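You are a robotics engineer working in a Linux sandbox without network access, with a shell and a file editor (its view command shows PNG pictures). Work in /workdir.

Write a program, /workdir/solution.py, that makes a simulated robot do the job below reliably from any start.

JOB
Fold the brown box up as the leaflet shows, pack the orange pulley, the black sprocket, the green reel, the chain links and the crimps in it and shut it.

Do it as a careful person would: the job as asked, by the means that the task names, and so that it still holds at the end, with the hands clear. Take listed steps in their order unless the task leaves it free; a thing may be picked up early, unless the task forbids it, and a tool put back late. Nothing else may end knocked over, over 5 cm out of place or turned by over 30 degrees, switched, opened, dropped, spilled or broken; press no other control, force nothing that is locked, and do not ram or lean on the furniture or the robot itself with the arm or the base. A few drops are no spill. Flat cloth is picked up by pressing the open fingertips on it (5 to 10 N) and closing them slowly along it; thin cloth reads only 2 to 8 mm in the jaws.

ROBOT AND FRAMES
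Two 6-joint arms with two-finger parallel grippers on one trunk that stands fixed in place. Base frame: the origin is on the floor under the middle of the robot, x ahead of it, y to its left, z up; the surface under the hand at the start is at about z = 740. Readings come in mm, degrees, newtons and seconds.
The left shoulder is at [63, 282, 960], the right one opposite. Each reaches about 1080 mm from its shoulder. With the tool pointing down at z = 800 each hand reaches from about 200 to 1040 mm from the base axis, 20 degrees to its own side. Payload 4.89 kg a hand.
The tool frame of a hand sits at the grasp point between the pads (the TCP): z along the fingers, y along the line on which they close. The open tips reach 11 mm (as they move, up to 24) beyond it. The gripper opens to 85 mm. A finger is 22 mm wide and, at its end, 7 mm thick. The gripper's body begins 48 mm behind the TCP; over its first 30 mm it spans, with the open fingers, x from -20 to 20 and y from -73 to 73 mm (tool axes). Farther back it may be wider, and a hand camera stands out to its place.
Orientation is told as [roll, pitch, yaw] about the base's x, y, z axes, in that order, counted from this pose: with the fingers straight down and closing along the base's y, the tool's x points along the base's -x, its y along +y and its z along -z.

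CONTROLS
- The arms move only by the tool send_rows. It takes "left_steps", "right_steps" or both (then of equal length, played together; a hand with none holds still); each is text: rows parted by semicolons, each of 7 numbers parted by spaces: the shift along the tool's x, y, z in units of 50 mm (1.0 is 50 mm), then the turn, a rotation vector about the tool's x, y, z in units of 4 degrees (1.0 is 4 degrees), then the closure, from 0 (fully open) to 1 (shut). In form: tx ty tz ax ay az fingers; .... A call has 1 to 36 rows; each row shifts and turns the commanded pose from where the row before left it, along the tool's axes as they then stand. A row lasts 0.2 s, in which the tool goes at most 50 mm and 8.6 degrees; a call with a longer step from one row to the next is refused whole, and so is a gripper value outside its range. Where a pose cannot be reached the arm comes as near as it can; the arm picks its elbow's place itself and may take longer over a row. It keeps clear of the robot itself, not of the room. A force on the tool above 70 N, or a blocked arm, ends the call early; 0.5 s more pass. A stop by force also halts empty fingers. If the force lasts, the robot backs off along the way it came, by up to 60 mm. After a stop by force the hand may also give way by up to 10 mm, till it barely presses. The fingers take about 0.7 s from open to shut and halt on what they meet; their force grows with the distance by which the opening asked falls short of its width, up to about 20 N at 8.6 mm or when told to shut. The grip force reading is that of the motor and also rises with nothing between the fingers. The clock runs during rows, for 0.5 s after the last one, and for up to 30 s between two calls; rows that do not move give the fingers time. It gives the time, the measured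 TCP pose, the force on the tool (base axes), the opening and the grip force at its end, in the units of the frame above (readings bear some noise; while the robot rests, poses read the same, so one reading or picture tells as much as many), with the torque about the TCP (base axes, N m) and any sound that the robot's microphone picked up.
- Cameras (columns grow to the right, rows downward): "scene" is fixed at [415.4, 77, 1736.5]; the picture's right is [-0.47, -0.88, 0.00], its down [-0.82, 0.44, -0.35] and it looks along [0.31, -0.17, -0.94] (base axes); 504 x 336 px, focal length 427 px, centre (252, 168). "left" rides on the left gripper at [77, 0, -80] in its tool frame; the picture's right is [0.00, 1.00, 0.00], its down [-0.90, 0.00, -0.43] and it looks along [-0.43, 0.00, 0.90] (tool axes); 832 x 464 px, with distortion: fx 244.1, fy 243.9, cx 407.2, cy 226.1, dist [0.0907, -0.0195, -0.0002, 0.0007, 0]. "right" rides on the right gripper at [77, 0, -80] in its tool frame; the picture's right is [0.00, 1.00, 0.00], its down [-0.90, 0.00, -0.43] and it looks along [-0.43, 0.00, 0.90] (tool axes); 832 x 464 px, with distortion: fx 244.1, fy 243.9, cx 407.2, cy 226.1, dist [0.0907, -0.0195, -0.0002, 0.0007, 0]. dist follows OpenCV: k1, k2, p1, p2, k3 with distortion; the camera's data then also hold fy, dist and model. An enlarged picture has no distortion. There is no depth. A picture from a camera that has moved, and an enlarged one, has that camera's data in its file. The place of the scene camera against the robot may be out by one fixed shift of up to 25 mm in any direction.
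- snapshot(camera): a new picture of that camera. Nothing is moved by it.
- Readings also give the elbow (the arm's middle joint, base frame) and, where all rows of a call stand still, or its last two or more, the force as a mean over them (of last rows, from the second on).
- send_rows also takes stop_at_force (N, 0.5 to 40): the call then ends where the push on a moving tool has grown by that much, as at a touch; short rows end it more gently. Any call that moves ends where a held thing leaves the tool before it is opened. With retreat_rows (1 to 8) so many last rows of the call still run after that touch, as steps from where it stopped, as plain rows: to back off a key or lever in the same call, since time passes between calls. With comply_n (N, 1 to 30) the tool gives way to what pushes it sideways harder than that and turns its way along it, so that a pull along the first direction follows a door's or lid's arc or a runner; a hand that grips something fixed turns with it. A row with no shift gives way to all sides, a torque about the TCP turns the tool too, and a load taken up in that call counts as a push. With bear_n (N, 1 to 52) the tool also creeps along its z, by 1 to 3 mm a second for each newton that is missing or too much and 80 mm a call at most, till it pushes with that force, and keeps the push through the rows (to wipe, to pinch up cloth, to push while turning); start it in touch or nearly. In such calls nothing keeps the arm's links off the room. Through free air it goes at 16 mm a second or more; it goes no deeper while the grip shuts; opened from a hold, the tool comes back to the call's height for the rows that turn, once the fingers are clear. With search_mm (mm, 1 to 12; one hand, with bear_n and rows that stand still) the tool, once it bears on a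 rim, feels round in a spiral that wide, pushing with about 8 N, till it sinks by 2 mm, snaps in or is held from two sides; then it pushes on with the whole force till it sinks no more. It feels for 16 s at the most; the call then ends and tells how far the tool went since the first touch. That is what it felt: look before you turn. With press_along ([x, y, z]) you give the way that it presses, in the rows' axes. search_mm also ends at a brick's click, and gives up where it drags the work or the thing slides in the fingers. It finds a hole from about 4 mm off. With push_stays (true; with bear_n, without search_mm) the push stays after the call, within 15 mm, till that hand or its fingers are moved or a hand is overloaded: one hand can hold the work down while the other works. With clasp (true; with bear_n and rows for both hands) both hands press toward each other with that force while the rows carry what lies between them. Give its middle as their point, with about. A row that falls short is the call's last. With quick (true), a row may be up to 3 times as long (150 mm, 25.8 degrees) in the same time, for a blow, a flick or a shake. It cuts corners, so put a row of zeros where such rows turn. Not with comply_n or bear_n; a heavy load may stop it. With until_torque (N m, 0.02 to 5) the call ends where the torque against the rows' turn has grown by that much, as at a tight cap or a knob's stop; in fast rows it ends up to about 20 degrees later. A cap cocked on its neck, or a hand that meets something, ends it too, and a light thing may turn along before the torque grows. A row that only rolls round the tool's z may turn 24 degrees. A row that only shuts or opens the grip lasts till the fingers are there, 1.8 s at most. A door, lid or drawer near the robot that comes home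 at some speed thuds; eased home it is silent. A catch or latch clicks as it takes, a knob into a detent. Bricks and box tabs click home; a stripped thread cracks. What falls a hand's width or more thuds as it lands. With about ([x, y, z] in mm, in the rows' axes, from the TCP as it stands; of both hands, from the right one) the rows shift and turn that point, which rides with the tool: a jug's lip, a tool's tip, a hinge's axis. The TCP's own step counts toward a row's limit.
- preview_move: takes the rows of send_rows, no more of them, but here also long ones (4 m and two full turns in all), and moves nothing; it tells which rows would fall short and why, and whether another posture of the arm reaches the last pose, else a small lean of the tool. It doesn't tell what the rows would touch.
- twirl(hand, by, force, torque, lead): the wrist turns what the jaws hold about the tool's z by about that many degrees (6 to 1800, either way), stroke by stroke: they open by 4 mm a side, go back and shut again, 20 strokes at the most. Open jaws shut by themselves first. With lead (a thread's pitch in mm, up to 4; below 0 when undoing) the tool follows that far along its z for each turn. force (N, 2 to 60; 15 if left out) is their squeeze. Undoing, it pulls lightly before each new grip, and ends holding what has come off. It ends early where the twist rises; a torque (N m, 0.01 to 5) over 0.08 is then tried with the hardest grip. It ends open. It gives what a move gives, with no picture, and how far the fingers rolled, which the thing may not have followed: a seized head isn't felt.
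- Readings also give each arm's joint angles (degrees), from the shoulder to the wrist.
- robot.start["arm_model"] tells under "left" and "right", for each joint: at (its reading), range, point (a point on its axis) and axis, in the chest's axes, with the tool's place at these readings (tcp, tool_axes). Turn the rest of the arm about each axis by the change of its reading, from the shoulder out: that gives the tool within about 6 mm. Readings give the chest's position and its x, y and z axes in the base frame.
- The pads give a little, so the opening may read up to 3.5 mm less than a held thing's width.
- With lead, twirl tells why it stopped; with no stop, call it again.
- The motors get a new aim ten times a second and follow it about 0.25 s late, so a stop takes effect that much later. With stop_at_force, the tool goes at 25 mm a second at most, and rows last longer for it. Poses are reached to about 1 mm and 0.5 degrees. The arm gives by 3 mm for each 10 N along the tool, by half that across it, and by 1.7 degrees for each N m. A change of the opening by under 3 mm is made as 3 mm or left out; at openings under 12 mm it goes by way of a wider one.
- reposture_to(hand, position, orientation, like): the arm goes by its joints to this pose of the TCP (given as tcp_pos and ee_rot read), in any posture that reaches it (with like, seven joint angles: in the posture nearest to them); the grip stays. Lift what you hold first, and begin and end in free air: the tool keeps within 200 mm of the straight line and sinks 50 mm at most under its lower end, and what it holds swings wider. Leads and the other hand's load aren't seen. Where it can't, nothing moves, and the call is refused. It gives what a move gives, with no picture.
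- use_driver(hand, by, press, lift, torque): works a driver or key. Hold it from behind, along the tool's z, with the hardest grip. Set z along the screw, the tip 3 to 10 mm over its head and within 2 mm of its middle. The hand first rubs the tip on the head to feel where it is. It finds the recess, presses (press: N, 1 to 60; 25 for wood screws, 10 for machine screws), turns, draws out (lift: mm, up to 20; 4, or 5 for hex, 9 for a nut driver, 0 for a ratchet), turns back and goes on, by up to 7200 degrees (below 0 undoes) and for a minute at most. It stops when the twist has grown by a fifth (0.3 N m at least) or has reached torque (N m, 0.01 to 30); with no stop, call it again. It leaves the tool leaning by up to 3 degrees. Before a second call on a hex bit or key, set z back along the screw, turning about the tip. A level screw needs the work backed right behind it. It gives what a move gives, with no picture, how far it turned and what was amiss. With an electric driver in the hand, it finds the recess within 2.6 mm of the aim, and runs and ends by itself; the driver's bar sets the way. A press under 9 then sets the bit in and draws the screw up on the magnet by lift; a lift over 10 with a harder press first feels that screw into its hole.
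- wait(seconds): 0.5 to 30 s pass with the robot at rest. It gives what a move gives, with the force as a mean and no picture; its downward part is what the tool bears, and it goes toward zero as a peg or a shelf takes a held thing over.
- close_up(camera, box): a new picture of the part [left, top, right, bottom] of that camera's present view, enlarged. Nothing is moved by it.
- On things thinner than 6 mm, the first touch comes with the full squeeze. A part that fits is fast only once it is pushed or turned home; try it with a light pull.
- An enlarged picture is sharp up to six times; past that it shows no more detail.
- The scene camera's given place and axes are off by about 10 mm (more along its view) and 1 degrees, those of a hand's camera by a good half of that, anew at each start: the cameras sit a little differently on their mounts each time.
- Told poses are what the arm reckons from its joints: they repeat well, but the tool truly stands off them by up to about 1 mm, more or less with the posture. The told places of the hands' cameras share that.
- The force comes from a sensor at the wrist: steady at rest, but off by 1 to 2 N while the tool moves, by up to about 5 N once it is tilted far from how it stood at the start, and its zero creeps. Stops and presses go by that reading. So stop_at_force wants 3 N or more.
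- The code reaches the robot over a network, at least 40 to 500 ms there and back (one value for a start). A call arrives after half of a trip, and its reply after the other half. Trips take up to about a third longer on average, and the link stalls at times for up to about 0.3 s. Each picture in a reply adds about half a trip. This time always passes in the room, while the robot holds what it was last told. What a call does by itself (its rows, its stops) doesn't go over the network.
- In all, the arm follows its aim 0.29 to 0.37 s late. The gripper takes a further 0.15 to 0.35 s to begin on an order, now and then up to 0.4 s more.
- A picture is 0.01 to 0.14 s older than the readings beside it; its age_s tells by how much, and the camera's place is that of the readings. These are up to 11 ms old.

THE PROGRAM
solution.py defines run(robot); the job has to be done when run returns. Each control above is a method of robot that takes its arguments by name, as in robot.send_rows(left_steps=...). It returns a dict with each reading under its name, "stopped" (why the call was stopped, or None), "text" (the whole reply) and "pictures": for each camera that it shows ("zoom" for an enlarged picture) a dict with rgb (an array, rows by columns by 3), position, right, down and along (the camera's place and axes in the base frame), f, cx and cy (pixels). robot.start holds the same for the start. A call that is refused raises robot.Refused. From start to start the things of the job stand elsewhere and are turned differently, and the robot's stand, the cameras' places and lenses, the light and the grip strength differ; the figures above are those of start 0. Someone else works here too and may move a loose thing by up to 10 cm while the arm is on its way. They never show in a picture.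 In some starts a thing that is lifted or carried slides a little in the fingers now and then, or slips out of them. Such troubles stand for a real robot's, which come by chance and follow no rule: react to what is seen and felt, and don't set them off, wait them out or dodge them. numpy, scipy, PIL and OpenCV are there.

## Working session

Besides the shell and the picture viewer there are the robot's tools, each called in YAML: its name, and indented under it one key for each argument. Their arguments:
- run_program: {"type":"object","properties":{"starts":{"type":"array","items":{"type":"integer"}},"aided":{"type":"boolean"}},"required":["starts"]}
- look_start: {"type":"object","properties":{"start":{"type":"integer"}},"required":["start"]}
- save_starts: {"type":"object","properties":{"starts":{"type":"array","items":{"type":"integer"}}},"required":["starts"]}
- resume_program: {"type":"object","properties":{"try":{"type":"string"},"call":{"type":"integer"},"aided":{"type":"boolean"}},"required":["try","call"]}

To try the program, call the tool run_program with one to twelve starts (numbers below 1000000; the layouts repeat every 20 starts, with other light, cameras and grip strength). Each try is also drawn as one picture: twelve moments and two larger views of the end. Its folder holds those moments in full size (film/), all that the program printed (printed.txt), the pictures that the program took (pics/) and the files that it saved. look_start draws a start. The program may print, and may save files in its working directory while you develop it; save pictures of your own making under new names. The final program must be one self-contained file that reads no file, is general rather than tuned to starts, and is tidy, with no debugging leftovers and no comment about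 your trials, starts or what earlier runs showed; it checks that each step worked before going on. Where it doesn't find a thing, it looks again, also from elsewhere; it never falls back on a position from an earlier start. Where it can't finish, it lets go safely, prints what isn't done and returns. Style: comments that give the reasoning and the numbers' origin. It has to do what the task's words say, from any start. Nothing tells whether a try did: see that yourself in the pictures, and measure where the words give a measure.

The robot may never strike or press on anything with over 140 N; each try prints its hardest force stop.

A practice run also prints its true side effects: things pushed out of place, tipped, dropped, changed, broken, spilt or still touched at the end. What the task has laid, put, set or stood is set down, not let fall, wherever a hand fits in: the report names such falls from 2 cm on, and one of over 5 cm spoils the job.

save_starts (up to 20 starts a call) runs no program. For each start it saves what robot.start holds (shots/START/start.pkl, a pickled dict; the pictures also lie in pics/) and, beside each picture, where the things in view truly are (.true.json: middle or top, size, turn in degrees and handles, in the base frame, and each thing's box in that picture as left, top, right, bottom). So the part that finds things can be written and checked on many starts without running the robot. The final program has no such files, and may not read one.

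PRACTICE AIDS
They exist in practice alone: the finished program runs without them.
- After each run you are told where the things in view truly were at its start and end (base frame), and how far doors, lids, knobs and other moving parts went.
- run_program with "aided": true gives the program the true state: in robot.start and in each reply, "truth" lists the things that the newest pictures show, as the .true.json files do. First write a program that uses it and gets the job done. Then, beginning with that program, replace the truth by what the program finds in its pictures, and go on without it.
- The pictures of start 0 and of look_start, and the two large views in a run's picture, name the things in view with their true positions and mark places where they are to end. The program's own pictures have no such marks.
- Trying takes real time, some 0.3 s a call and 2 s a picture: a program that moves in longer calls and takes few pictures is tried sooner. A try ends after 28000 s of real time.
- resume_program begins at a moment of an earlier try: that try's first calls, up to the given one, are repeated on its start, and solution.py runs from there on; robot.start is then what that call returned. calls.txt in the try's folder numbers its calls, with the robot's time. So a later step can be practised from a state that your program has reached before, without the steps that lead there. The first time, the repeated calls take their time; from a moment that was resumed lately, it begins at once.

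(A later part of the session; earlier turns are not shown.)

View /workdir/runs/040_start2/film.png

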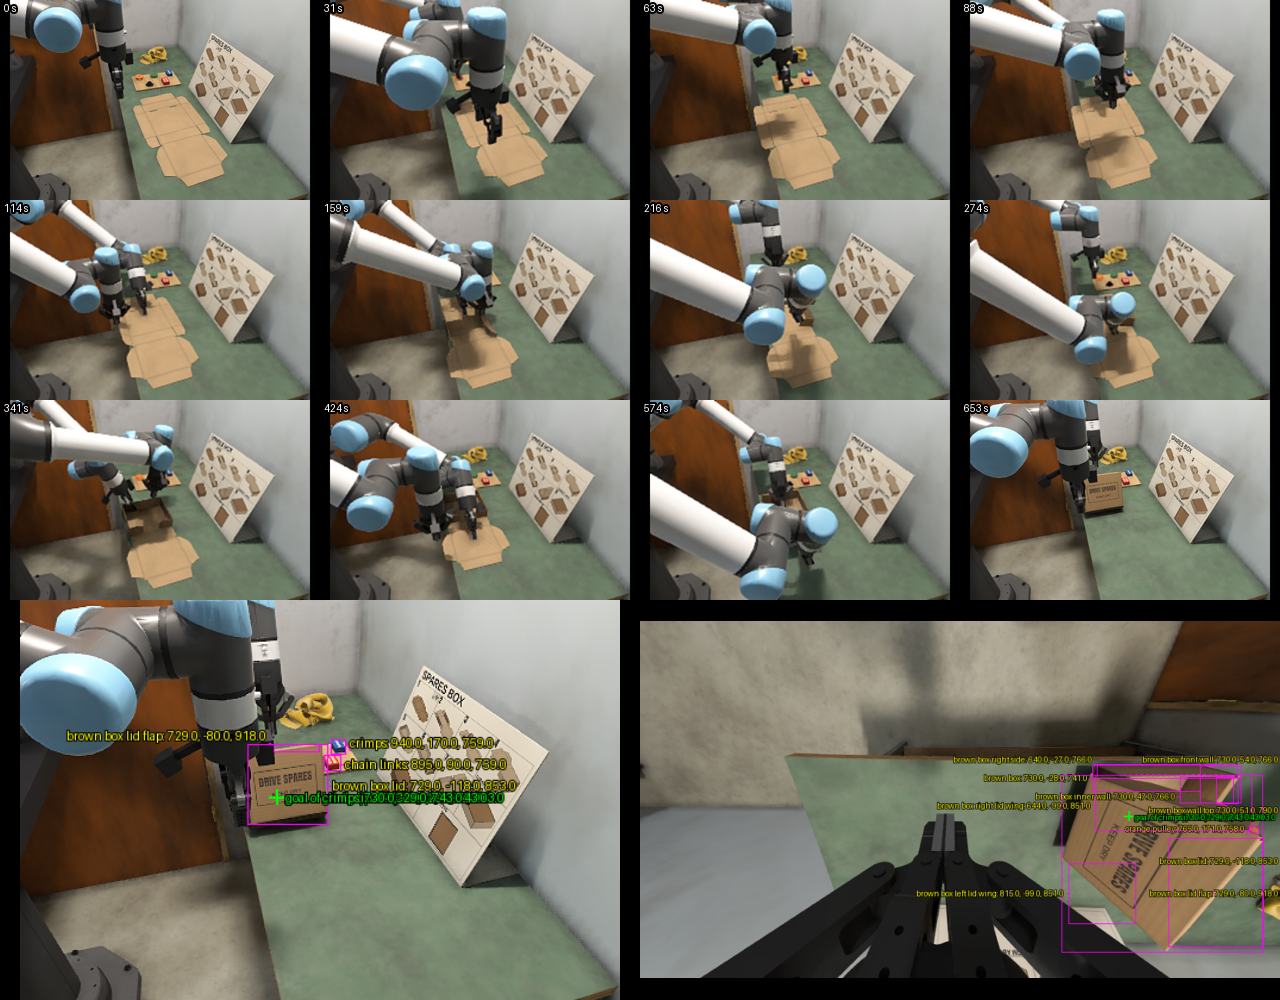

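```bash
cd /workdir && wc -l src/*.py dev/*.py && cat src/a_geometry.py src/b_blank.py
```

```text
   83 src/a_geometry.py
   97 src/b_blank.py
  256 src/c_vision.py
  134 src/d_hands.py
  445 src/e_job.py
   13 src/g_run.py
   84 dev/base.py
   13 dev/build.py
   19 dev/chk.py
   91 dev/dbg.py
   48 dev/dry.py
   15 dev/exp.py
   43 dev/exp018.py
   56 dev/fake.py
   77 dev/kin.py
   26 dev/model.py
    8 dev/mont.py
  103 dev/prim.py
   22 dev/search.py
    9 dev/show.py
   10 dev/t1.py
   14 dev/t2.py
   14 dev/vis.py
   27 dev/vt.py
 1707 total
import re

import cv2
import numpy as np
from scipy.optimize import least_squares
from scipy.spatial.transform import Rotation

LEFT, RIGHT = 'left', 'right'
TABLE_Z = 740.0                 # given with the task; checked by touch before any fold
UP = np.array([0.0, 0.0, 1.0])


class Stuck(Exception):
    """A step did not work, and trying it again did not help."""


# ---------------------------------------------------------------- geometry

def sind(angle):
    return np.sin(np.radians(angle))


def cosd(angle):
    return np.cos(np.radians(angle))


def heading(azimuth):
    return np.array([cosd(azimuth), sind(azimuth), 0.0])


def turn(axis, angle):
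    """Rotation matrix: `angle` degrees about the unit vector `axis`."""
    return Rotation.from_rotvec(np.radians(angle) * np.asarray(axis, float)).as_matrix()


def wrap(angle, period=360.0):
    return (angle + period / 2) % period - period / 2


FINGERS_DOWN = np.diag([-1.0, 1.0, -1.0])       # the tool's axes at roll = pitch = yaw = 0


def tool(spin=0.0, lean=0.0, toward=0.0):
    """Tool axes: fingers down, spun about the vertical, the body then leant toward an azimuth.

    Spin 0 closes along y with the camera on the -x side; spin 90 closes along x.
    """
    return turn(heading(toward + 90), lean) @ turn(UP, spin) @ FINGERS_DOWN


def tip_reach(width):
    """How far the finger tips stand beyond the TCP: 11 mm open, 24 mm shut.

    The fingers swing on 57.5 mm links, which stand 37 mm outward when open.
    """
    return np.sqrt(57.5 ** 2 - (37 - (85.4 - width) / 2) ** 2) - 33


FINGER_WIDTH, FINGER_THICKNESS = 22.0, 7.5
KNUCKLE = 13.0                  # from pad face to the finger's back, from 6 mm above the tip on


def corner_drop(axes, width=0.0):
    """Height of the middle of the finger tips over their lowest corner."""
    return FINGER_WIDTH / 2 * abs(axes[2, 0]) + (width / 2 + FINGER_THICKNESS) * abs(axes[2, 1])


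class Frame:
    """A frame that lies on the table, at (x, y) and turned by yaw."""

    def __init__(self, x=0.0, y=0.0, yaw=0.0):
        self.pose = np.array([x, y, yaw], float)
        self.origin = np.array([x, y, TABLE_Z])
        self.axes = turn(UP, yaw)

    def to_base(self, points):
        return np.asarray(points, float) @ self.axes.T + self.origin

    def from_base(self, points):
        return (np.asarray(points, float) - self.origin) @ self.axes


TABLE = Frame()


# ---------------------------------------------------------------- the blank
# The box's frame has its origin under the middle of the base, v toward the front wall and u
# across. Sizes are in mm, measured on the flat blank with the hand cameras. The card is 3 mm
# thick and hinges in its middle plane.

CARD = 3.0
SIDE_U, WALL_V, EAR_V = 89.0, 81.5, 78.5        # creases of the sides, end walls and ears
WING_U, LID_V, FLAP_V = 85.0, -130.3, -283.0    # creases of the wings, the lid and its flap
RIDGE_V, INNER_V, INNER_END = 130.4, 136.5, 182.4
SIDE_HEIGHT, WING_HEIGHT, FLAP_HEIGHT = 48.0, 40.6, 37.0
RIDGE_Z = 52.0                                  # top of the rolled front wall
SIDES = {'near': -1, 'far': 1}                  # sign of u


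def rectangle(u0, u1, v0, v1):
    return [(u0, v0), (u1, v0), (u1, v1), (u0, v1)]


def symmetric(half):
    return half + [(-u, v) for u, v in reversed(half)]


class Panel:
    """A flat piece of the blank: its outline, and the crease that ties it to its parent."""

    def __init__(self, outline, parent=None, crease=(0, 0), outward=(0, 1)):
        self.outline = np.array(outline, float)
        self.parent = parent
        self.crease = np.array([crease[0], crease[1], CARD / 2])
        self.axis = np.array([outward[1], -outward[0], 0.0])
        # Points every 5 mm along the edges, clear of the corners, and the edges' directions.
        points, tangents = [], []
        for a, b in zip(self.outline, np.roll(self.outline, -1, axis=0)):
            length = np.linalg.norm(b - a)
            count = int((length - 2) // 5)
            for offset in (np.arange(count) - (count - 1) / 2) * 5:
                points.append((a + b) / 2 + (b - a) * offset / length)
                tangents.append((b - a) / length)
        self.edge = np.c_[points, np.full(len(points), CARD / 2)]
        self.tangent = np.c_[tangents, np.zeros(len(points))]


def make_panels():
    """The blank's panels, each after its parent."""
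    panels = {
        'base': Panel(rectangle(-SIDE_U, SIDE_U, -WALL_V, WALL_V)),
        'front wall': Panel(rectangle(-90.5, 90.5, WALL_V, RIDGE_V), 'base', (0, WALL_V)),
        'ridge': Panel(rectangle(-86, 86, RIDGE_V, INNER_V), 'front wall', (0, RIDGE_V)),
        'inner wall': Panel(symmetric([(86, INNER_V), (83, INNER_END), (66, INNER_END), (64, 185.4),
                                       (33, 185.4), (31, INNER_END)]), 'ridge', (0, INNER_V)),
        'back wall': Panel(rectangle(-SIDE_U, SIDE_U, LID_V, -WALL_V), 'base', (0, -WALL_V), (0, -1)),
        'lid': Panel(rectangle(-WING_U, WING_U, FLAP_V, LID_V), 'back wall', (0, LID_V), (0, -1)),
        'flap': Panel(symmetric([(80, FLAP_V), (68, FLAP_V - FLAP_HEIGHT)]), 'lid', (0, FLAP_V), (0, -1)),
    }
    for name, s in SIDES.items():
        def mirrored(outline):
            return [(s * u, v) for u, v in outline]
        panels[name + ' side'] = Panel(
            mirrored(rectangle(SIDE_U, SIDE_U + SIDE_HEIGHT, -EAR_V, EAR_V)), 'base', (s * SIDE_U, 0), (s, 0))
        panels[name + ' front ear'] = Panel(
            mirrored([(91.5, EAR_V), (135, EAR_V), (135, 118), (124.5, 137.3), (91.5, 137.3)]),
            name + ' side', (0, EAR_V))
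        panels[name + ' back ear'] = Panel(
            mirrored([(92.3, -134), (125, -134), (135, -115), (135, -EAR_V), (92.3, -EAR_V)]),
            name + ' side', (0, -EAR_V), (0, -1))
        panels[name + ' wing'] = Panel(
            mirrored([(WING_U, -276), (125.6, -261.5), (125.6, -180), (117.3, -164.8), (108, -152), (101, -144),
                      (93, -138.8), (WING_U, -137.3)]), 'lid', (s * WING_U, 0), (s, 0))
    return panels


PANELS = make_panels()


def folded(angles, frame=None):
    """For each panel, the rotation and shift from the flat blank to where it stands.

    Creases left out of `angles` are flat. The result is in the base frame if `frame` is given.
    """
    places = {'base': (frame.axes, frame.origin) if frame else (np.eye(3), np.zeros(3))}
    for name, panel in PANELS.items():
        if panel.parent:
            rotation, shift = places[panel.parent]
            if angles.get(name):
                fold = turn(panel.axis, angles[name])
                rotation, shift = rotation @ fold, rotation @ (panel.crease - fold @ panel.crease) + shift
            places[name] = rotation, shift
    return places


def slab(name, places):
    """The corners of a panel's two faces."""
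    rotation, shift = places[name]
    outline = PANELS[name].outline
    return [np.c_[outline, np.full(len(outline), z)] @ rotation.T + shift for z in (0.0, CARD)]
```

```bash
cd /workdir && cat src/c_vision.py
```

```text
# ---------------------------------------------------------------- seeing the box
# Things are told apart by the logs of colour ratios, which shadows leave alone, counted from the
# green table's own values in the same picture:
#               red / green     red / blue
#     floor        +0.16           +0.1
#     card      +0.2 to +0.6    +0.3 to +0.9     (the more where card lights card)

class View:
    """A hand camera's picture without distortion, and where the camera stood."""

    def __init__(self, hand, picture, mount):
        self.hand = hand
        self.focal = np.array([picture['f'], picture.get('fy', picture['f'])])
        self.centre = np.array([picture['cx'], picture['cy']])
        matrix = np.diag([*self.focal, 1.0])
        matrix[:2, 2] = self.centre
        self.rgb = cv2.undistort(picture['rgb'].astype(np.float32), matrix,
                                 np.array(picture.get('dist', np.zeros(5)), float))
        self.told_position = np.array(picture['position'], float)
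        self.told_axes = np.array([picture['right'], picture['down'], picture['along']], float)
        self.set_mount(mount)

        self.smooth = cv2.GaussianBlur(self.rgb, (0, 0), 0.9) + 4      # + 4: black has no hue
        self.light = self.smooth.max(axis=2)
        red, warm = (np.log(self.smooth[..., 0] / self.smooth[..., k]) for k in (1, 2))
        greenish = (red < -0.04) & (warm > red + 0.03) & (self.light > 50)
        self.red = red - (np.median(red[greenish]) if greenish.sum() > 1000 else -0.13)
        self.warm = warm - (np.median(warm[greenish]) if greenish.sum() > 1000 else 0.05)
        self.table = (abs(self.red) < 0.085) & (abs(self.warm) < 0.15) & (self.light > 30)
        self.card = (self.red > 0.13) & (self.red < 0.7) & (self.warm > 0.22) & (self.light > 40)
        self.backdrop = self.table | (self.warm < 0.18) & (self.light > 55)

    def set_mount(self, mount):
        """Corrects the told place by the mount's error: a shift (mm) and a turn (degrees)."""
        self.position = self.told_position + mount[:3] @ self.told_axes
        self.axes = Rotation.from_rotvec(np.radians(mount[3:])).as_matrix() @ self.told_axes

    def project(self, points):
        local = (points - self.position) @ self.axes.T
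        return local[..., :2] / np.maximum(local[..., 2:], 10.0) * self.focal + self.centre

    def on_plane(self, pixels, z):
        """Where the rays of these pixels meet the level plane at height z."""
        pixels = np.asarray(pixels, float)
        rays = np.concatenate([(pixels - self.centre) / self.focal, np.ones(pixels.shape[:-1] + (1,))], -1)
        rays = rays @ self.axes
        return self.position + rays * (z - self.position[2]) / np.minimum(rays[..., 2:], -0.05)

    @staticmethod
    def lookup(image, pixels):
        """The image's nearest values; zero outside it."""
        column, row = np.moveaxis(np.round(pixels).astype(int), -1, 0)
        inside = (column >= 0) & (column < image.shape[1]) & (row >= 0) & (row < image.shape[0])
        return image[np.where(inside, row, 0), np.where(inside, column, 0)] * inside

    def paint(self, polygons):
        """A mask of the picture, set where any of these polygons (base frame) would show."""
        mask = np.zeros(self.red.shape, np.uint8)
        for polygon in polygons:
            corners = np.clip(self.project(polygon), -2e4, 2e4)
            cv2.fillPoly(mask, [np.round(corners * 16).astype(np.int32)], 1, shift=4)
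        return mask


class Outline:
    """Points of the box that should lie on its outline in a view, and where that is seen to run."""

    def __init__(self, view, places):
        self.view = view
        covered = view.paint([face for name in PANELS for face in slab(name, places)])
        names, points, normals = [], [], []
        for index, (name, panel) in enumerate(PANELS.items()):
            rotation, shift = places[name]
            middle = panel.edge @ rotation.T + shift
            pixel = view.project(middle)
            along = view.project(middle + panel.tangent @ rotation.T) - pixel
            across = along[:, ::-1] * [1, -1] / np.maximum(np.linalg.norm(along, axis=1, keepdims=True), 1e-6)
            thickness = view.project(middle + rotation[:, 2]) - pixel
            for normal in (across, -across):
                # Of the edge's two faces, the one that stands farther out draws the outline.
                point = panel.edge + np.outer(np.sign((thickness * normal).sum(1)), UP * CARD / 2)
                rim = view.project(point @ rotation.T + shift)
                free = view.lookup(view.light, rim) > 5
                for distance in (2.5, 4.5):
                    free &= view.lookup(covered, rim + distance * normal) == 0
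                names.append(np.full(free.sum(), index))
                points.append(point[free])
                normals.append(normal[free])
        self.panel, self.point, self.normal = map(np.concatenate, (names, points, normals))
        self.found = np.zeros(len(self.panel), bool)
        self.seen = np.zeros((len(self.panel), 2))

    def placed(self, places):
        rotations, shifts = (np.array(part)[self.panel] for part in zip(*places.values()))
        return np.einsum('nij,nj->ni', rotations, self.point) + shifts

    def match(self, places, reach):
        """Seeks across the outline, `reach` pixels each way, for the nearest step off the card."""
        if not len(self.panel):
            return
        view, rim = self.view, self.view.project(self.placed(places))
        steps = np.arange(-reach - 3, reach + 3.1, 0.5)
        pixels = (rim[:, None] + steps[:, None] * self.normal[:, None]).astype(np.float32)
        colour = cv2.remap(view.smooth, pixels[..., 0], pixels[..., 1], cv2.INTER_LINEAR,
                           borderMode=cv2.BORDER_REPLICATE)
        warm = np.log(colour[..., 0] / colour[..., 2])
        # The step lies where the colour is an even mix of those 2.5 pixels to either side.
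        count = len(steps) - 11
        inner, here, after, outer = (slice(k, k + count) for k in (0, 5, 6, 11))
        mix = colour[:, inner] + colour[:, outer]
        level = np.log(mix[..., 0] / mix[..., 2])
        before, behind = warm[:, here] - level, warm[:, after] - level
        step = (view.lookup(view.card, pixels[:, inner]) & view.lookup(view.backdrop, pixels[:, outer])
                & (before >= -0.004) & (behind < 0.004) & (before > behind))
        offset = steps[here] + 0.5 * before / np.maximum(before - behind, 1e-6)
        best = np.argmin(np.where(step, abs(offset), np.inf), axis=1)
        rows = np.arange(len(best))
        self.found = step[rows, best]
        self.seen = rim + np.where(self.found, offset[rows, best], 0)[:, None] * self.normal

    def errors(self, places):
        return ((self.view.project(self.placed(places)) - self.seen) * self.normal).sum(1)[self.found]

    def tally(self, places):
        """How many points agree with the picture, and how many have bare table on their card side."""
        inside = self.view.project(self.placed(places)) - 3.5 * self.normal
        return int((abs(self.errors(places)) < 1.5).sum()), int(self.view.lookup(self.view.table, inside).sum())


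def search_box(view, frame, angles, shift, swing):
    """Tries all places within `shift` mm and `swing` degrees; gives the one that suits the view best."""
    places = folded(angles, frame)
    outline = Outline(view, places)
    if len(outline.panel) < 20:
        return frame
    pick = slice(None, None, max(1, len(outline.panel) // 120))
    rim = outline.placed(places)[pick]
    outward = outline.normal[pick] @ view.axes[:2]
    outward -= np.outer(outward[:, 2], np.ones(3)) * (rim - view.position) / (rim - view.position)[:, 2:]
    outward /= np.linalg.norm(outward, axis=1, keepdims=True)
    evidence = view.card.astype(np.float32) - view.table
    best = frame.pose
    for step, shift, swing in ((10.0, shift, swing), (3.0, 12.0, 4.0)):
        probes = [frame.from_base(rim + side * step * outward) for side in (-1, 1)]
        grid = np.mgrid[-shift:shift + 1:step, -shift:shift + 1:step].reshape(2, -1).T + best[:2]
        offsets = np.c_[grid, np.zeros(len(grid))][:, None]
        scores = []
        for yaw in best[2] + np.arange(-swing, swing + 0.1, step / 3):
            inside, outside = (view.lookup(evidence, view.project(Frame(0, 0, yaw).to_base(p) + offsets))
                               for p in probes)
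            score = (inside - outside).sum(1)
            scores.append((score.max(), *grid[score.argmax()], yaw))
        best = np.array(max(scores)[1:])
    return Frame(*best)


class Fit:
    """Fits the box's outline to views: its place, its loose creases and, if asked, the camera mounts.

    `doubts` tells for each loose crease how far, in degrees, it may be off the given angle.
    """

    def __init__(self, views, frame, angles, doubts, mounts=None):
        hands = list(mounts or ())
        start = np.concatenate([frame.pose, [angles.get(name, 0.0) for name in doubts]]
                               + [mounts[hand] for hand in hands])
        # The mounts are off by about 5 mm and 0.5 degrees, as the task says.
        spread = np.concatenate([[30, 30, 10], list(doubts.values())] + [[5, 5, 5, 0.6, 0.6, 0.6]] * len(hands))

        def adopt(values):
            self.frame = Frame(*values[:3])
            self.angles = {**angles, **dict(zip(doubts, values[3:]))}
            self.mounts = dict(zip(hands, values[3 + len(doubts):].reshape(-1, 6)))
            for view in views:
                if view.hand in self.mounts:
                    view.set_mount(self.mounts[view.hand])
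            return folded(self.angles, self.frame)

        def residuals(values, outlines, tolerance):
            places = adopt(values)
            errors = np.concatenate([outline.errors(places) for outline in outlines])
            # Errors along one edge go together, so a point counts as good to only two pixels;
            # those beyond the tolerance count ever less.
            soft = np.sign(errors) * tolerance * np.sqrt(np.log1p((errors / tolerance) ** 2))
            return np.concatenate([soft / 2, (values - start) / spread])

        values = start
        for reach in (16, 8, 4, 3):
            places = adopt(values)
            outlines = [Outline(view, places) for view in views]
            for outline in outlines:
                outline.match(places, reach)
            result = least_squares(residuals, values, args=(outlines, reach / 4), x_scale=spread, max_nfev=12)
            values = result.x
        places = adopt(values)
        self.outlines = outlines
        self.tallies = [outline.tally(places) for outline in outlines]
        self.sigma = np.sqrt(np.diag(np.linalg.inv(result.jac.T @ result.jac)))
        self.doubts = dict(zip(doubts, self.sigma[3:]))

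    def sound(self):
        """True if every view bears the fit out, and together they fix the box's place."""
        return (all(agree >= 30 and deny <= 0.1 * agree for agree, deny in self.tallies)
                and max(self.sigma[:2]) < 2.0 and self.sigma[2] < 0.9)


class Board:
    """The board that the parts lie on."""

    SIZE, HEIGHT = np.array([250.0, 150.0]), 10.0

    def __init__(self, frame):
        self.frame = frame
        length, width = self.SIZE / 2
        self.corners = frame.to_base([(u, v, self.HEIGHT) for u, v in rectangle(-length, length, -width, width)])
        self.near_y = self.corners[:, 1].min()

    def carries(self, point):
        return bool((abs(self.frame.from_base(point)[:2]) < self.SIZE / 2).all())


def map_table(views, frame):
    """From views of the flat blank: the x of the table's front edge, and the board."""
    cell = 2.0
    x, y = np.mgrid[300:1100:cell, -600:500:cell]

    def votes(z, evidence):
        points = np.stack([x, y, np.full_like(x, z)], -1)
        total = np.zeros(x.shape)
        for view in views:
            ahead = (points - view.position) @ view.axes[2] > 50
            total += view.lookup(evidence(view), view.project(points)) * ahead
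        return total

    # The table begins where, coming from the robot, most of the floor is behind and green ahead.
    green = votes(TABLE_Z, lambda view: view.table * 2.0 - (view.light > 50))
    blank = np.zeros(x.shape, np.uint8)
    for name in PANELS:
        corners = (slab(name, folded({}, frame))[0][:, :2] - (x[0, 0], y[0, 0])) / cell
        cv2.fillPoly(blank, [np.round(corners[:, ::-1]).astype(np.int32)], 1)
    blank = cv2.dilate(blank, np.ones((7, 7))) > 0
    near = (abs(y - frame.pose[1] - 50) < 350) & (x < frame.pose[0]) & ~blank
    edge = x[np.argmin(np.cumsum((np.sign(green) * near).sum(1))), 0] + cell / 2

    # The board has the card's colour; the duster is far more yellow.
    wood = votes(TABLE_Z + Board.HEIGHT, lambda view: (view.card & (view.warm < 0.7)) * 1.0 - view.table) > 0
    wood &= ~blank & (x > edge + 20) & (y > frame.pose[1])
    wood = cv2.morphologyEx(wood.astype(np.uint8), cv2.MORPH_OPEN, np.ones((3, 3)))
    for contour in cv2.findContours(wood, cv2.RETR_EXTERNAL, cv2.CHAIN_APPROX_SIMPLE)[0]:
        (column, row), size, angle = cv2.minAreaRect(contour)
        if np.allclose(np.sort(size) * cell, np.sort(Board.SIZE), atol=30):
            yaw = wrap(-angle + 90 * (size[0] > size[1]), 180)
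            return edge, Board(Frame(x[0, 0] + row * cell, y[0, 0] + column * cell, yaw))
    return edge, None
```

```bash
cd /workdir && cat src/d_hands.py src/g_run.py dev/dbg.py dev/build.py
```

```text
# ---------------------------------------------------------------- moving the hands

class Pose:
    """Where the middle of the finger tips is to be, the tool's axes and the opening.

    What is left out stays as it was.
    """

    def __init__(self, tip=None, axes=None, width=None):
        self.tip = None if tip is None else np.array(tip, float)
        self.axes, self.width = axes, width

    def after(self, other):
        return Pose(*(old if new is None else new for new, old in zip(vars(self).values(), vars(other).values())))


class Hands:
    """Both arms. Poses and forces are given in `frame`, which follows the box."""

    def __init__(self, robot):
        self.robot = robot
        self.reading = robot.start
        self.frame = TABLE
        self.aim = {hand: self.tcp(hand) for hand in (LEFT, RIGHT)}
        self.width = {hand: min(85.0, self.opening(hand)) for hand in (LEFT, RIGHT)}
        self.zero = {hand: np.zeros(3) for hand in (LEFT, RIGHT)}
        self.bearing = set()
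        self.clicks = 0

    def call(self, control, **arguments):
        self.reading = getattr(self.robot, control)(**arguments)
        for heard in re.findall(r'heard:(.*)', self.reading['text']):
            self.clicks += heard.count('click')
        return self.reading

    def wait(self, seconds):
        self.call('wait', seconds=seconds)

    def tcp(self, hand):
        angles = self.reading[hand + '_ee_rot']
        return (np.array(self.reading[hand + '_tcp_pos'], float),
                Rotation.from_euler('xyz', angles, degrees=True).as_matrix() @ FINGERS_DOWN)

    def opening(self, hand):
        return float(self.reading[hand + '_width'])

    def as_pose(self, tcp, width):
        position, axes = tcp
        return Pose(self.frame.from_base(position + axes[:, 2] * tip_reach(width)), self.frame.axes.T @ axes, width)

    def pose(self, hand):
        return self.as_pose(self.tcp(hand), self.opening(hand))

    def aimed(self, hand):
        return self.as_pose(self.aim[hand], self.width[hand])

    def force(self, hand):
        """The push on the tool, counted from where it last stood free."""
        return (np.array(self.reading[hand + '_wrist_force'], float) - self.zero[hand]) @ self.frame.axes

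    def steps(self, hand, path, step, swing):
        """The path cut into rows, as TCP poses with their openings."""
        rows, here = [], self.aimed(hand)
        for goal in path:
            goal = goal.after(here)
            twist = Rotation.from_matrix(here.axes.T @ goal.axes).as_rotvec()
            count = max(1.0, np.linalg.norm(goal.tip - here.tip) / step, np.degrees(np.linalg.norm(twist)) / swing)
            count = int(np.ceil(count - 1e-6))
            for part in np.arange(1, count + 1) / count:
                axes = self.frame.axes @ here.axes @ Rotation.from_rotvec(twist * part).as_matrix()
                width = here.width + (goal.width - here.width) * part
                tip = self.frame.to_base(here.tip + (goal.tip - here.tip) * part)
                rows.append((tip - axes[:, 2] * tip_reach(width), axes, width))
            here = goal
        return rows

    def move(self, hand, *path, step=35.0, swing=8.0, carrying=False, **options):
        """Moves through the poses, at most `step` mm and `swing` degrees a row.

        Gives True if the move ended at a touch that was asked for, or at the loss of what is carried.
        """
        rows = self.steps(hand, path, step, swing)
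        while rows:
            text = []
            for position, axes, width in rows[:36]:
                last_position, last_axes = self.aim[hand]
                twist = np.degrees(Rotation.from_matrix(last_axes.T @ axes).as_rotvec())
                numbers = [*(position - last_position) @ last_axes / 50, *twist / 4, np.clip(1 - width / 85, 0, 1)]
                text.append(' '.join('%.5f' % number for number in numbers))
                self.aim[hand], self.width[hand] = (position, axes), width
            stopped = self.call('send_rows', **{hand + '_steps': ';'.join(text)}, **options)['stopped']
            if not stopped:
                rows = rows[36:]
                continue
            row = re.search(r'row (\d+)', stopped)
            done = min(int(row.group(1)), len(text)) if row else len(text)
            self.aim[hand], self.width[hand] = self.tcp(hand), rows[done - 1][2]
            if 'left the tool' in stopped and not carrying:
                # Card that slides between the fingers is taken for a thing let slip.
                rows = rows[max(1, min(done, len(rows)) - 1):]
            elif 'left the tool' in stopped or 'stop_at_force' in options:
                return True
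            else:
                raise Stuck('the %s hand was stopped (%s)' % (hand, stopped))
        return False

    def go(self, hand, *path, **options):
        """Moves through free air and comes to rest; takes the aim and the force's zero from there."""
        stopped = self.move(hand, *path, Pose(), Pose(), **options)
        self.aim[hand] = self.tcp(hand)
        self.zero[hand] = np.array(self.reading[hand + '_wrist_force'], float)
        return stopped

    def shift(self, hand, offset, width=None, **options):
        self.go(hand, Pose(self.aimed(hand).tip + offset, width=width), **options)

    def bear(self, hand, force):
        """Presses straight down from just above a surface, and keeps pressing while the other hand works."""
        down = self.aim[hand][1].T @ -UP
        self.bearing.add(hand)
        for _ in range(3):
            self.move(hand, *[Pose()] * 14, bear_n=force, push_stays=True, press_along=[float(d) for d in down])
            self.aim[hand] = self.tcp(hand)
            if self.force(hand)[2] > 0.7 * force:
                return
        raise Stuck('the %s hand found nothing to press on' % hand)

    def let_up(self, hand, height=15.0):
        """Ends a press. The arm gives by up to 27 mm under it, which has to be taken back first."""
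        self.aim[hand] = self.tcp(hand)
        self.shift(hand, UP * (height + 25), step=10)
        self.bearing.discard(hand)


def run(robot):
    job = Job(robot)
    steps = job.steps()
    try:
        while steps:
            steps[0]()
            steps.pop(0)
    except (Stuck, robot.Refused) as trouble:
        print('Stopped: %s. Not done: %s.' % (trouble, ', '.join(s.__name__.replace('_', ' ') for s in steps)))
    else:
        print('The box is folded, packed and shut.')


# ======================= DEBUG (dev only)
import pickle as _pk, time as _time, traceback as _tb
np.set_printoptions(precision=1,suppress=True,linewidth=250)
TN={'front wall':'front wall','wall top':'ridge','inner wall':'inner wall','back wall':'back wall','lid':'lid','lid flap':'flap'}
for _a,_b in (('left','far'),('right','near')):
    for _c,_d in (('side','side'),('front ear','front ear'),('back ear','back ear'),('lid wing','wing')): TN[_a+' '+_c]=_b+' '+_d
def _ab(n): return ''.join(w[0] for w in n.split()) if ' ' in n else n
def true_pose(truths):
    T={t['name']:t for t in truths}; ang={TN[k[10:]]:t['now'] for k,t in T.items() if 'now' in t and k[10:] in TN}
    M={'':(0,0),' left side':(89,0),' right side':(-89,0),' back wall':(0,-81.5),' front wall':(0,81.5)}
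    if abs(ang.get('back wall',9))<1: M[' lid']=(0,-130.3)
    if abs(ang.get('back wall',9))<1 and abs(ang.get('lid',9))<1: M.update({' lid flap':(0,-283)})
    A=[];B=[]
    for k,m in M.items():
        t=T.get('brown box'+k)
        if t: A.append(m); B.append(t.get('pivot',t['centre'])[:2])
    if len(A)<2: return None,ang
    A=np.array(A,float);B=np.array(B); a=A-A.mean(0); c=B-B.mean(0)
    yaw=np.degrees(np.arctan2((a[:,0]*c[:,1]-a[:,1]*c[:,0]).sum(),(a*c).sum()))
    o=B.mean(0)-turn(UP,yaw)[:2,:2]@A.mean(0); return np.r_[o,yaw],ang
class Proxy:
    def __init__(s,r): s.r=r; s.start=r.start; s.Refused=r.Refused; s.n=CALL0; s.t=0; s.truth=r.start.get('truth',[]); s.log=[]; s.trace=open('trace.txt','w'); s.job=None; s.seen={}; s.seen2={}
    def __getattr__(s,k):
        f=getattr(s.r,k)
        def g(**kw):
            r=f(**kw); s.n+=1; s.t=r.get('time',s.t)
            where=' '.join('%s:%d'%(f.name,f.lineno) for f in _tb.extract_stack() if 'solution' in f.filename and f.name not in('g','run','call','_run','w','move','go','shift','wait'))
            if k in('snapshot','close_up'): s.truth=r.get('truth',[]); s.pic=r['pictures']
            else:
                h='left' if 'left_steps' in kw else 'right' if 'right_steps' in kw else None
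                H=s.job.hands; old=H.reading; H.reading=r
                txt=' '.join('%s tip %s aim %s F %s w %.1f g %.0f'%(x[0],H.pose(x).tip,H.aimed(x).tip,H.force(x),H.opening(x),r[x+'_grasp_force']) for x in([h] if h else (LEFT,RIGHT))); H.reading=old
                ex=[l[:90] for l in r['text'].split('\n') if l and not l.startswith(('time','left_','right_','chest','left joints','right joints','stops so','truth'))]
                ta=true_pose(r.get('truth',[]))[1]; ch={n:a for n,a in ta.items() if abs(s.seen2.get(n,0)-a)>=1.5}; s.seen2.update(ch)
                s.trace.write('%d t%.0f %s | %s %s %s\n'%(s.n,s.t,' '.join(where.split()[-2:]),txt,' '.join('%s=%.0f'%(_ab(n),a) for n,a in ch.items()),[e[:60] for e in ex] or '')); s.trace.flush()
                for l in ex:
                    if 'as much as was asked' not in l and 'changed by as' not in l: print('   >',s.n,where.split()[-2:],l)
            return r
        return g
def _state(job):
    d=dict(vars(job)); d.pop('robot'); h=d.pop('hands'); d['_h']={k:v for k,v in vars(h).items() if k not in('robot','reading')}
    def enc(v):
        if isinstance(v,Frame): return 'Frame(*%r)'%[float(x) for x in v.pose]
        if isinstance(v,Board): return 'Board(%s)'%enc(v.frame)
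        if isinstance(v,np.ndarray): return 'np.array(%r)'%v.tolist()
        if isinstance(v,dict): return '{'+','.join('%r:%s'%(k,enc(x)) for k,x in v.items())+'}'
        if isinstance(v,tuple): return '('+''.join(enc(x)+',' for x in v)+')'
        if isinstance(v,list): return '['+''.join(enc(x)+',' for x in v)+']'
        if isinstance(v,np.generic): return repr(v.item())
        if hasattr(v,'__dict__'): return '_mk(%s,%s)'%(type(v).__name__,enc(vars(v)))
        return repr(v)
    return enc(d)
def _mk(c,d): o=c.__new__(c); o.__dict__.update(d); return o
def report(job,tag):
    P=job.robot; tp,ta=true_pose(P.truth)
    ch={n:a for n,a in ta.items() if abs(P.seen.get(n,0)-a)>=1.5 or abs(job.angles.get(n,0)-a)>6}; P.seen.update(ch)
    print('  %d %s'%(P.n,tag),job.hands.frame.pose,'' if tp is None else 'err %s'%(job.hands.frame.pose-tp),' '.join('%s %.0f/%.0f'%(_ab(n),job.angles.get(n,0),a) for n,a in ch.items()) if ta else ' '.join('%s %.0f'%(_ab(n),job.angles[n]) for n in job.doubts))
_locate=Job.locate
def locate(self,hand,*a,**k):
    P=self.robot; pre=dict(frame=self.hands.frame.pose.copy(),angles=dict(self.angles),doubts=dict(self.doubts),mounts=dict(self.mounts))
    fit=_locate(self,hand,*a,**k)
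    report(self,'%s %s%s'%(hand[0],fit.tallies[0],'' if fit.sound() else ' UNSOUND %s'%fit.sigma[:3]))
    P.log.append(dict(n=P.n,hand=hand,pic=P.pic[hand],truth=P.truth,**pre)); return fit
Job.locate=locate
_steps=Job.steps
def steps(self):
    P=self.robot; P.job=self; out=[]; todo=_steps(self); names=[s.__name__ for s in todo]
    if STATE:
        d=eval(STATE); vars(self.hands).update(d.pop('_h')); vars(self).update(d)
    todo=todo[names.index(FIRST or names[0]):names.index(LAST or names[-1])+1]
    for s in todo:
        def w(s=s):
            open('state_%s.txt'%s.__name__,'w').write('%d\n%s'%(P.n,_state(self)))
            print('== %s call %d t %.0f'%(s.__name__,P.n,P.t)); s()
        w.__name__=s.__name__; out.append(w)
    nxt=names.index(todo[-1].__name__)+1
    if nxt<len(names):
        def end(): open('state_%s.txt'%names[nxt],'w').write('%d\n%s'%(P.n,_state(self))); print('== next %s call %d'%(names[nxt],P.n))
        out.append(end)
    return out
Job.steps=steps
_run=run
def run(robot):
    P=Proxy(robot); t0=_time.process_time()
    try: _run(P)
    except Exception: print(_tb.format_exc()[-1500:])
    if P.truth:
        P.snapshot(camera='scene'); report(P.job,'end')
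    print('calls',P.n,'t',P.t,'cpu %.0f'%(_time.process_time()-t0)); _pk.dump(P.log,open('log.pkl','wb')); print(' '*1500)
"""build.py [final] | [from=RUN:step] [last=step] [extra=file]"""
import sys,glob
a=dict(x.split('=') if '=' in x else (x,1) for x in sys.argv[1:])
s=''.join(open(f).read() for f in sorted(glob.glob('/workdir/src/*.py')))
if 'final' not in a:
    call,state,first=0,None,None
    if 'from' in a:
        r,first=a['from'].split(':'); d=glob.glob('/workdir/runs/%s*'%r); assert len(d)==1,d
        call,state=open('%s/state_%s.txt'%(d[0],first)).read().split('\n',1); print('resume',d[0].split('/')[-1],'call',call)
    if 'soft' in a: s=s.replace('raise Stuck(\'the box cannot be made out\')','print("SOFT look"); return fit').replace("raise Stuck('the %s does not fold' % ear)",'print("SOFT",ear)').replace("raise Stuck('the front wall does not rise')",'print("SOFT front")')
    if 'extra' in a: s+='\n'+open(a['extra']).read()
    s+='\nCALL0=%s; STATE=%r; FIRST=%r; LAST=%r\n'%(call,state,first,a.get('last'))+open('/workdir/dev/dbg.py').read()
open(a.get('out','/workdir/solution.py'),'w').write(s); compile(s,'s','exec')
```

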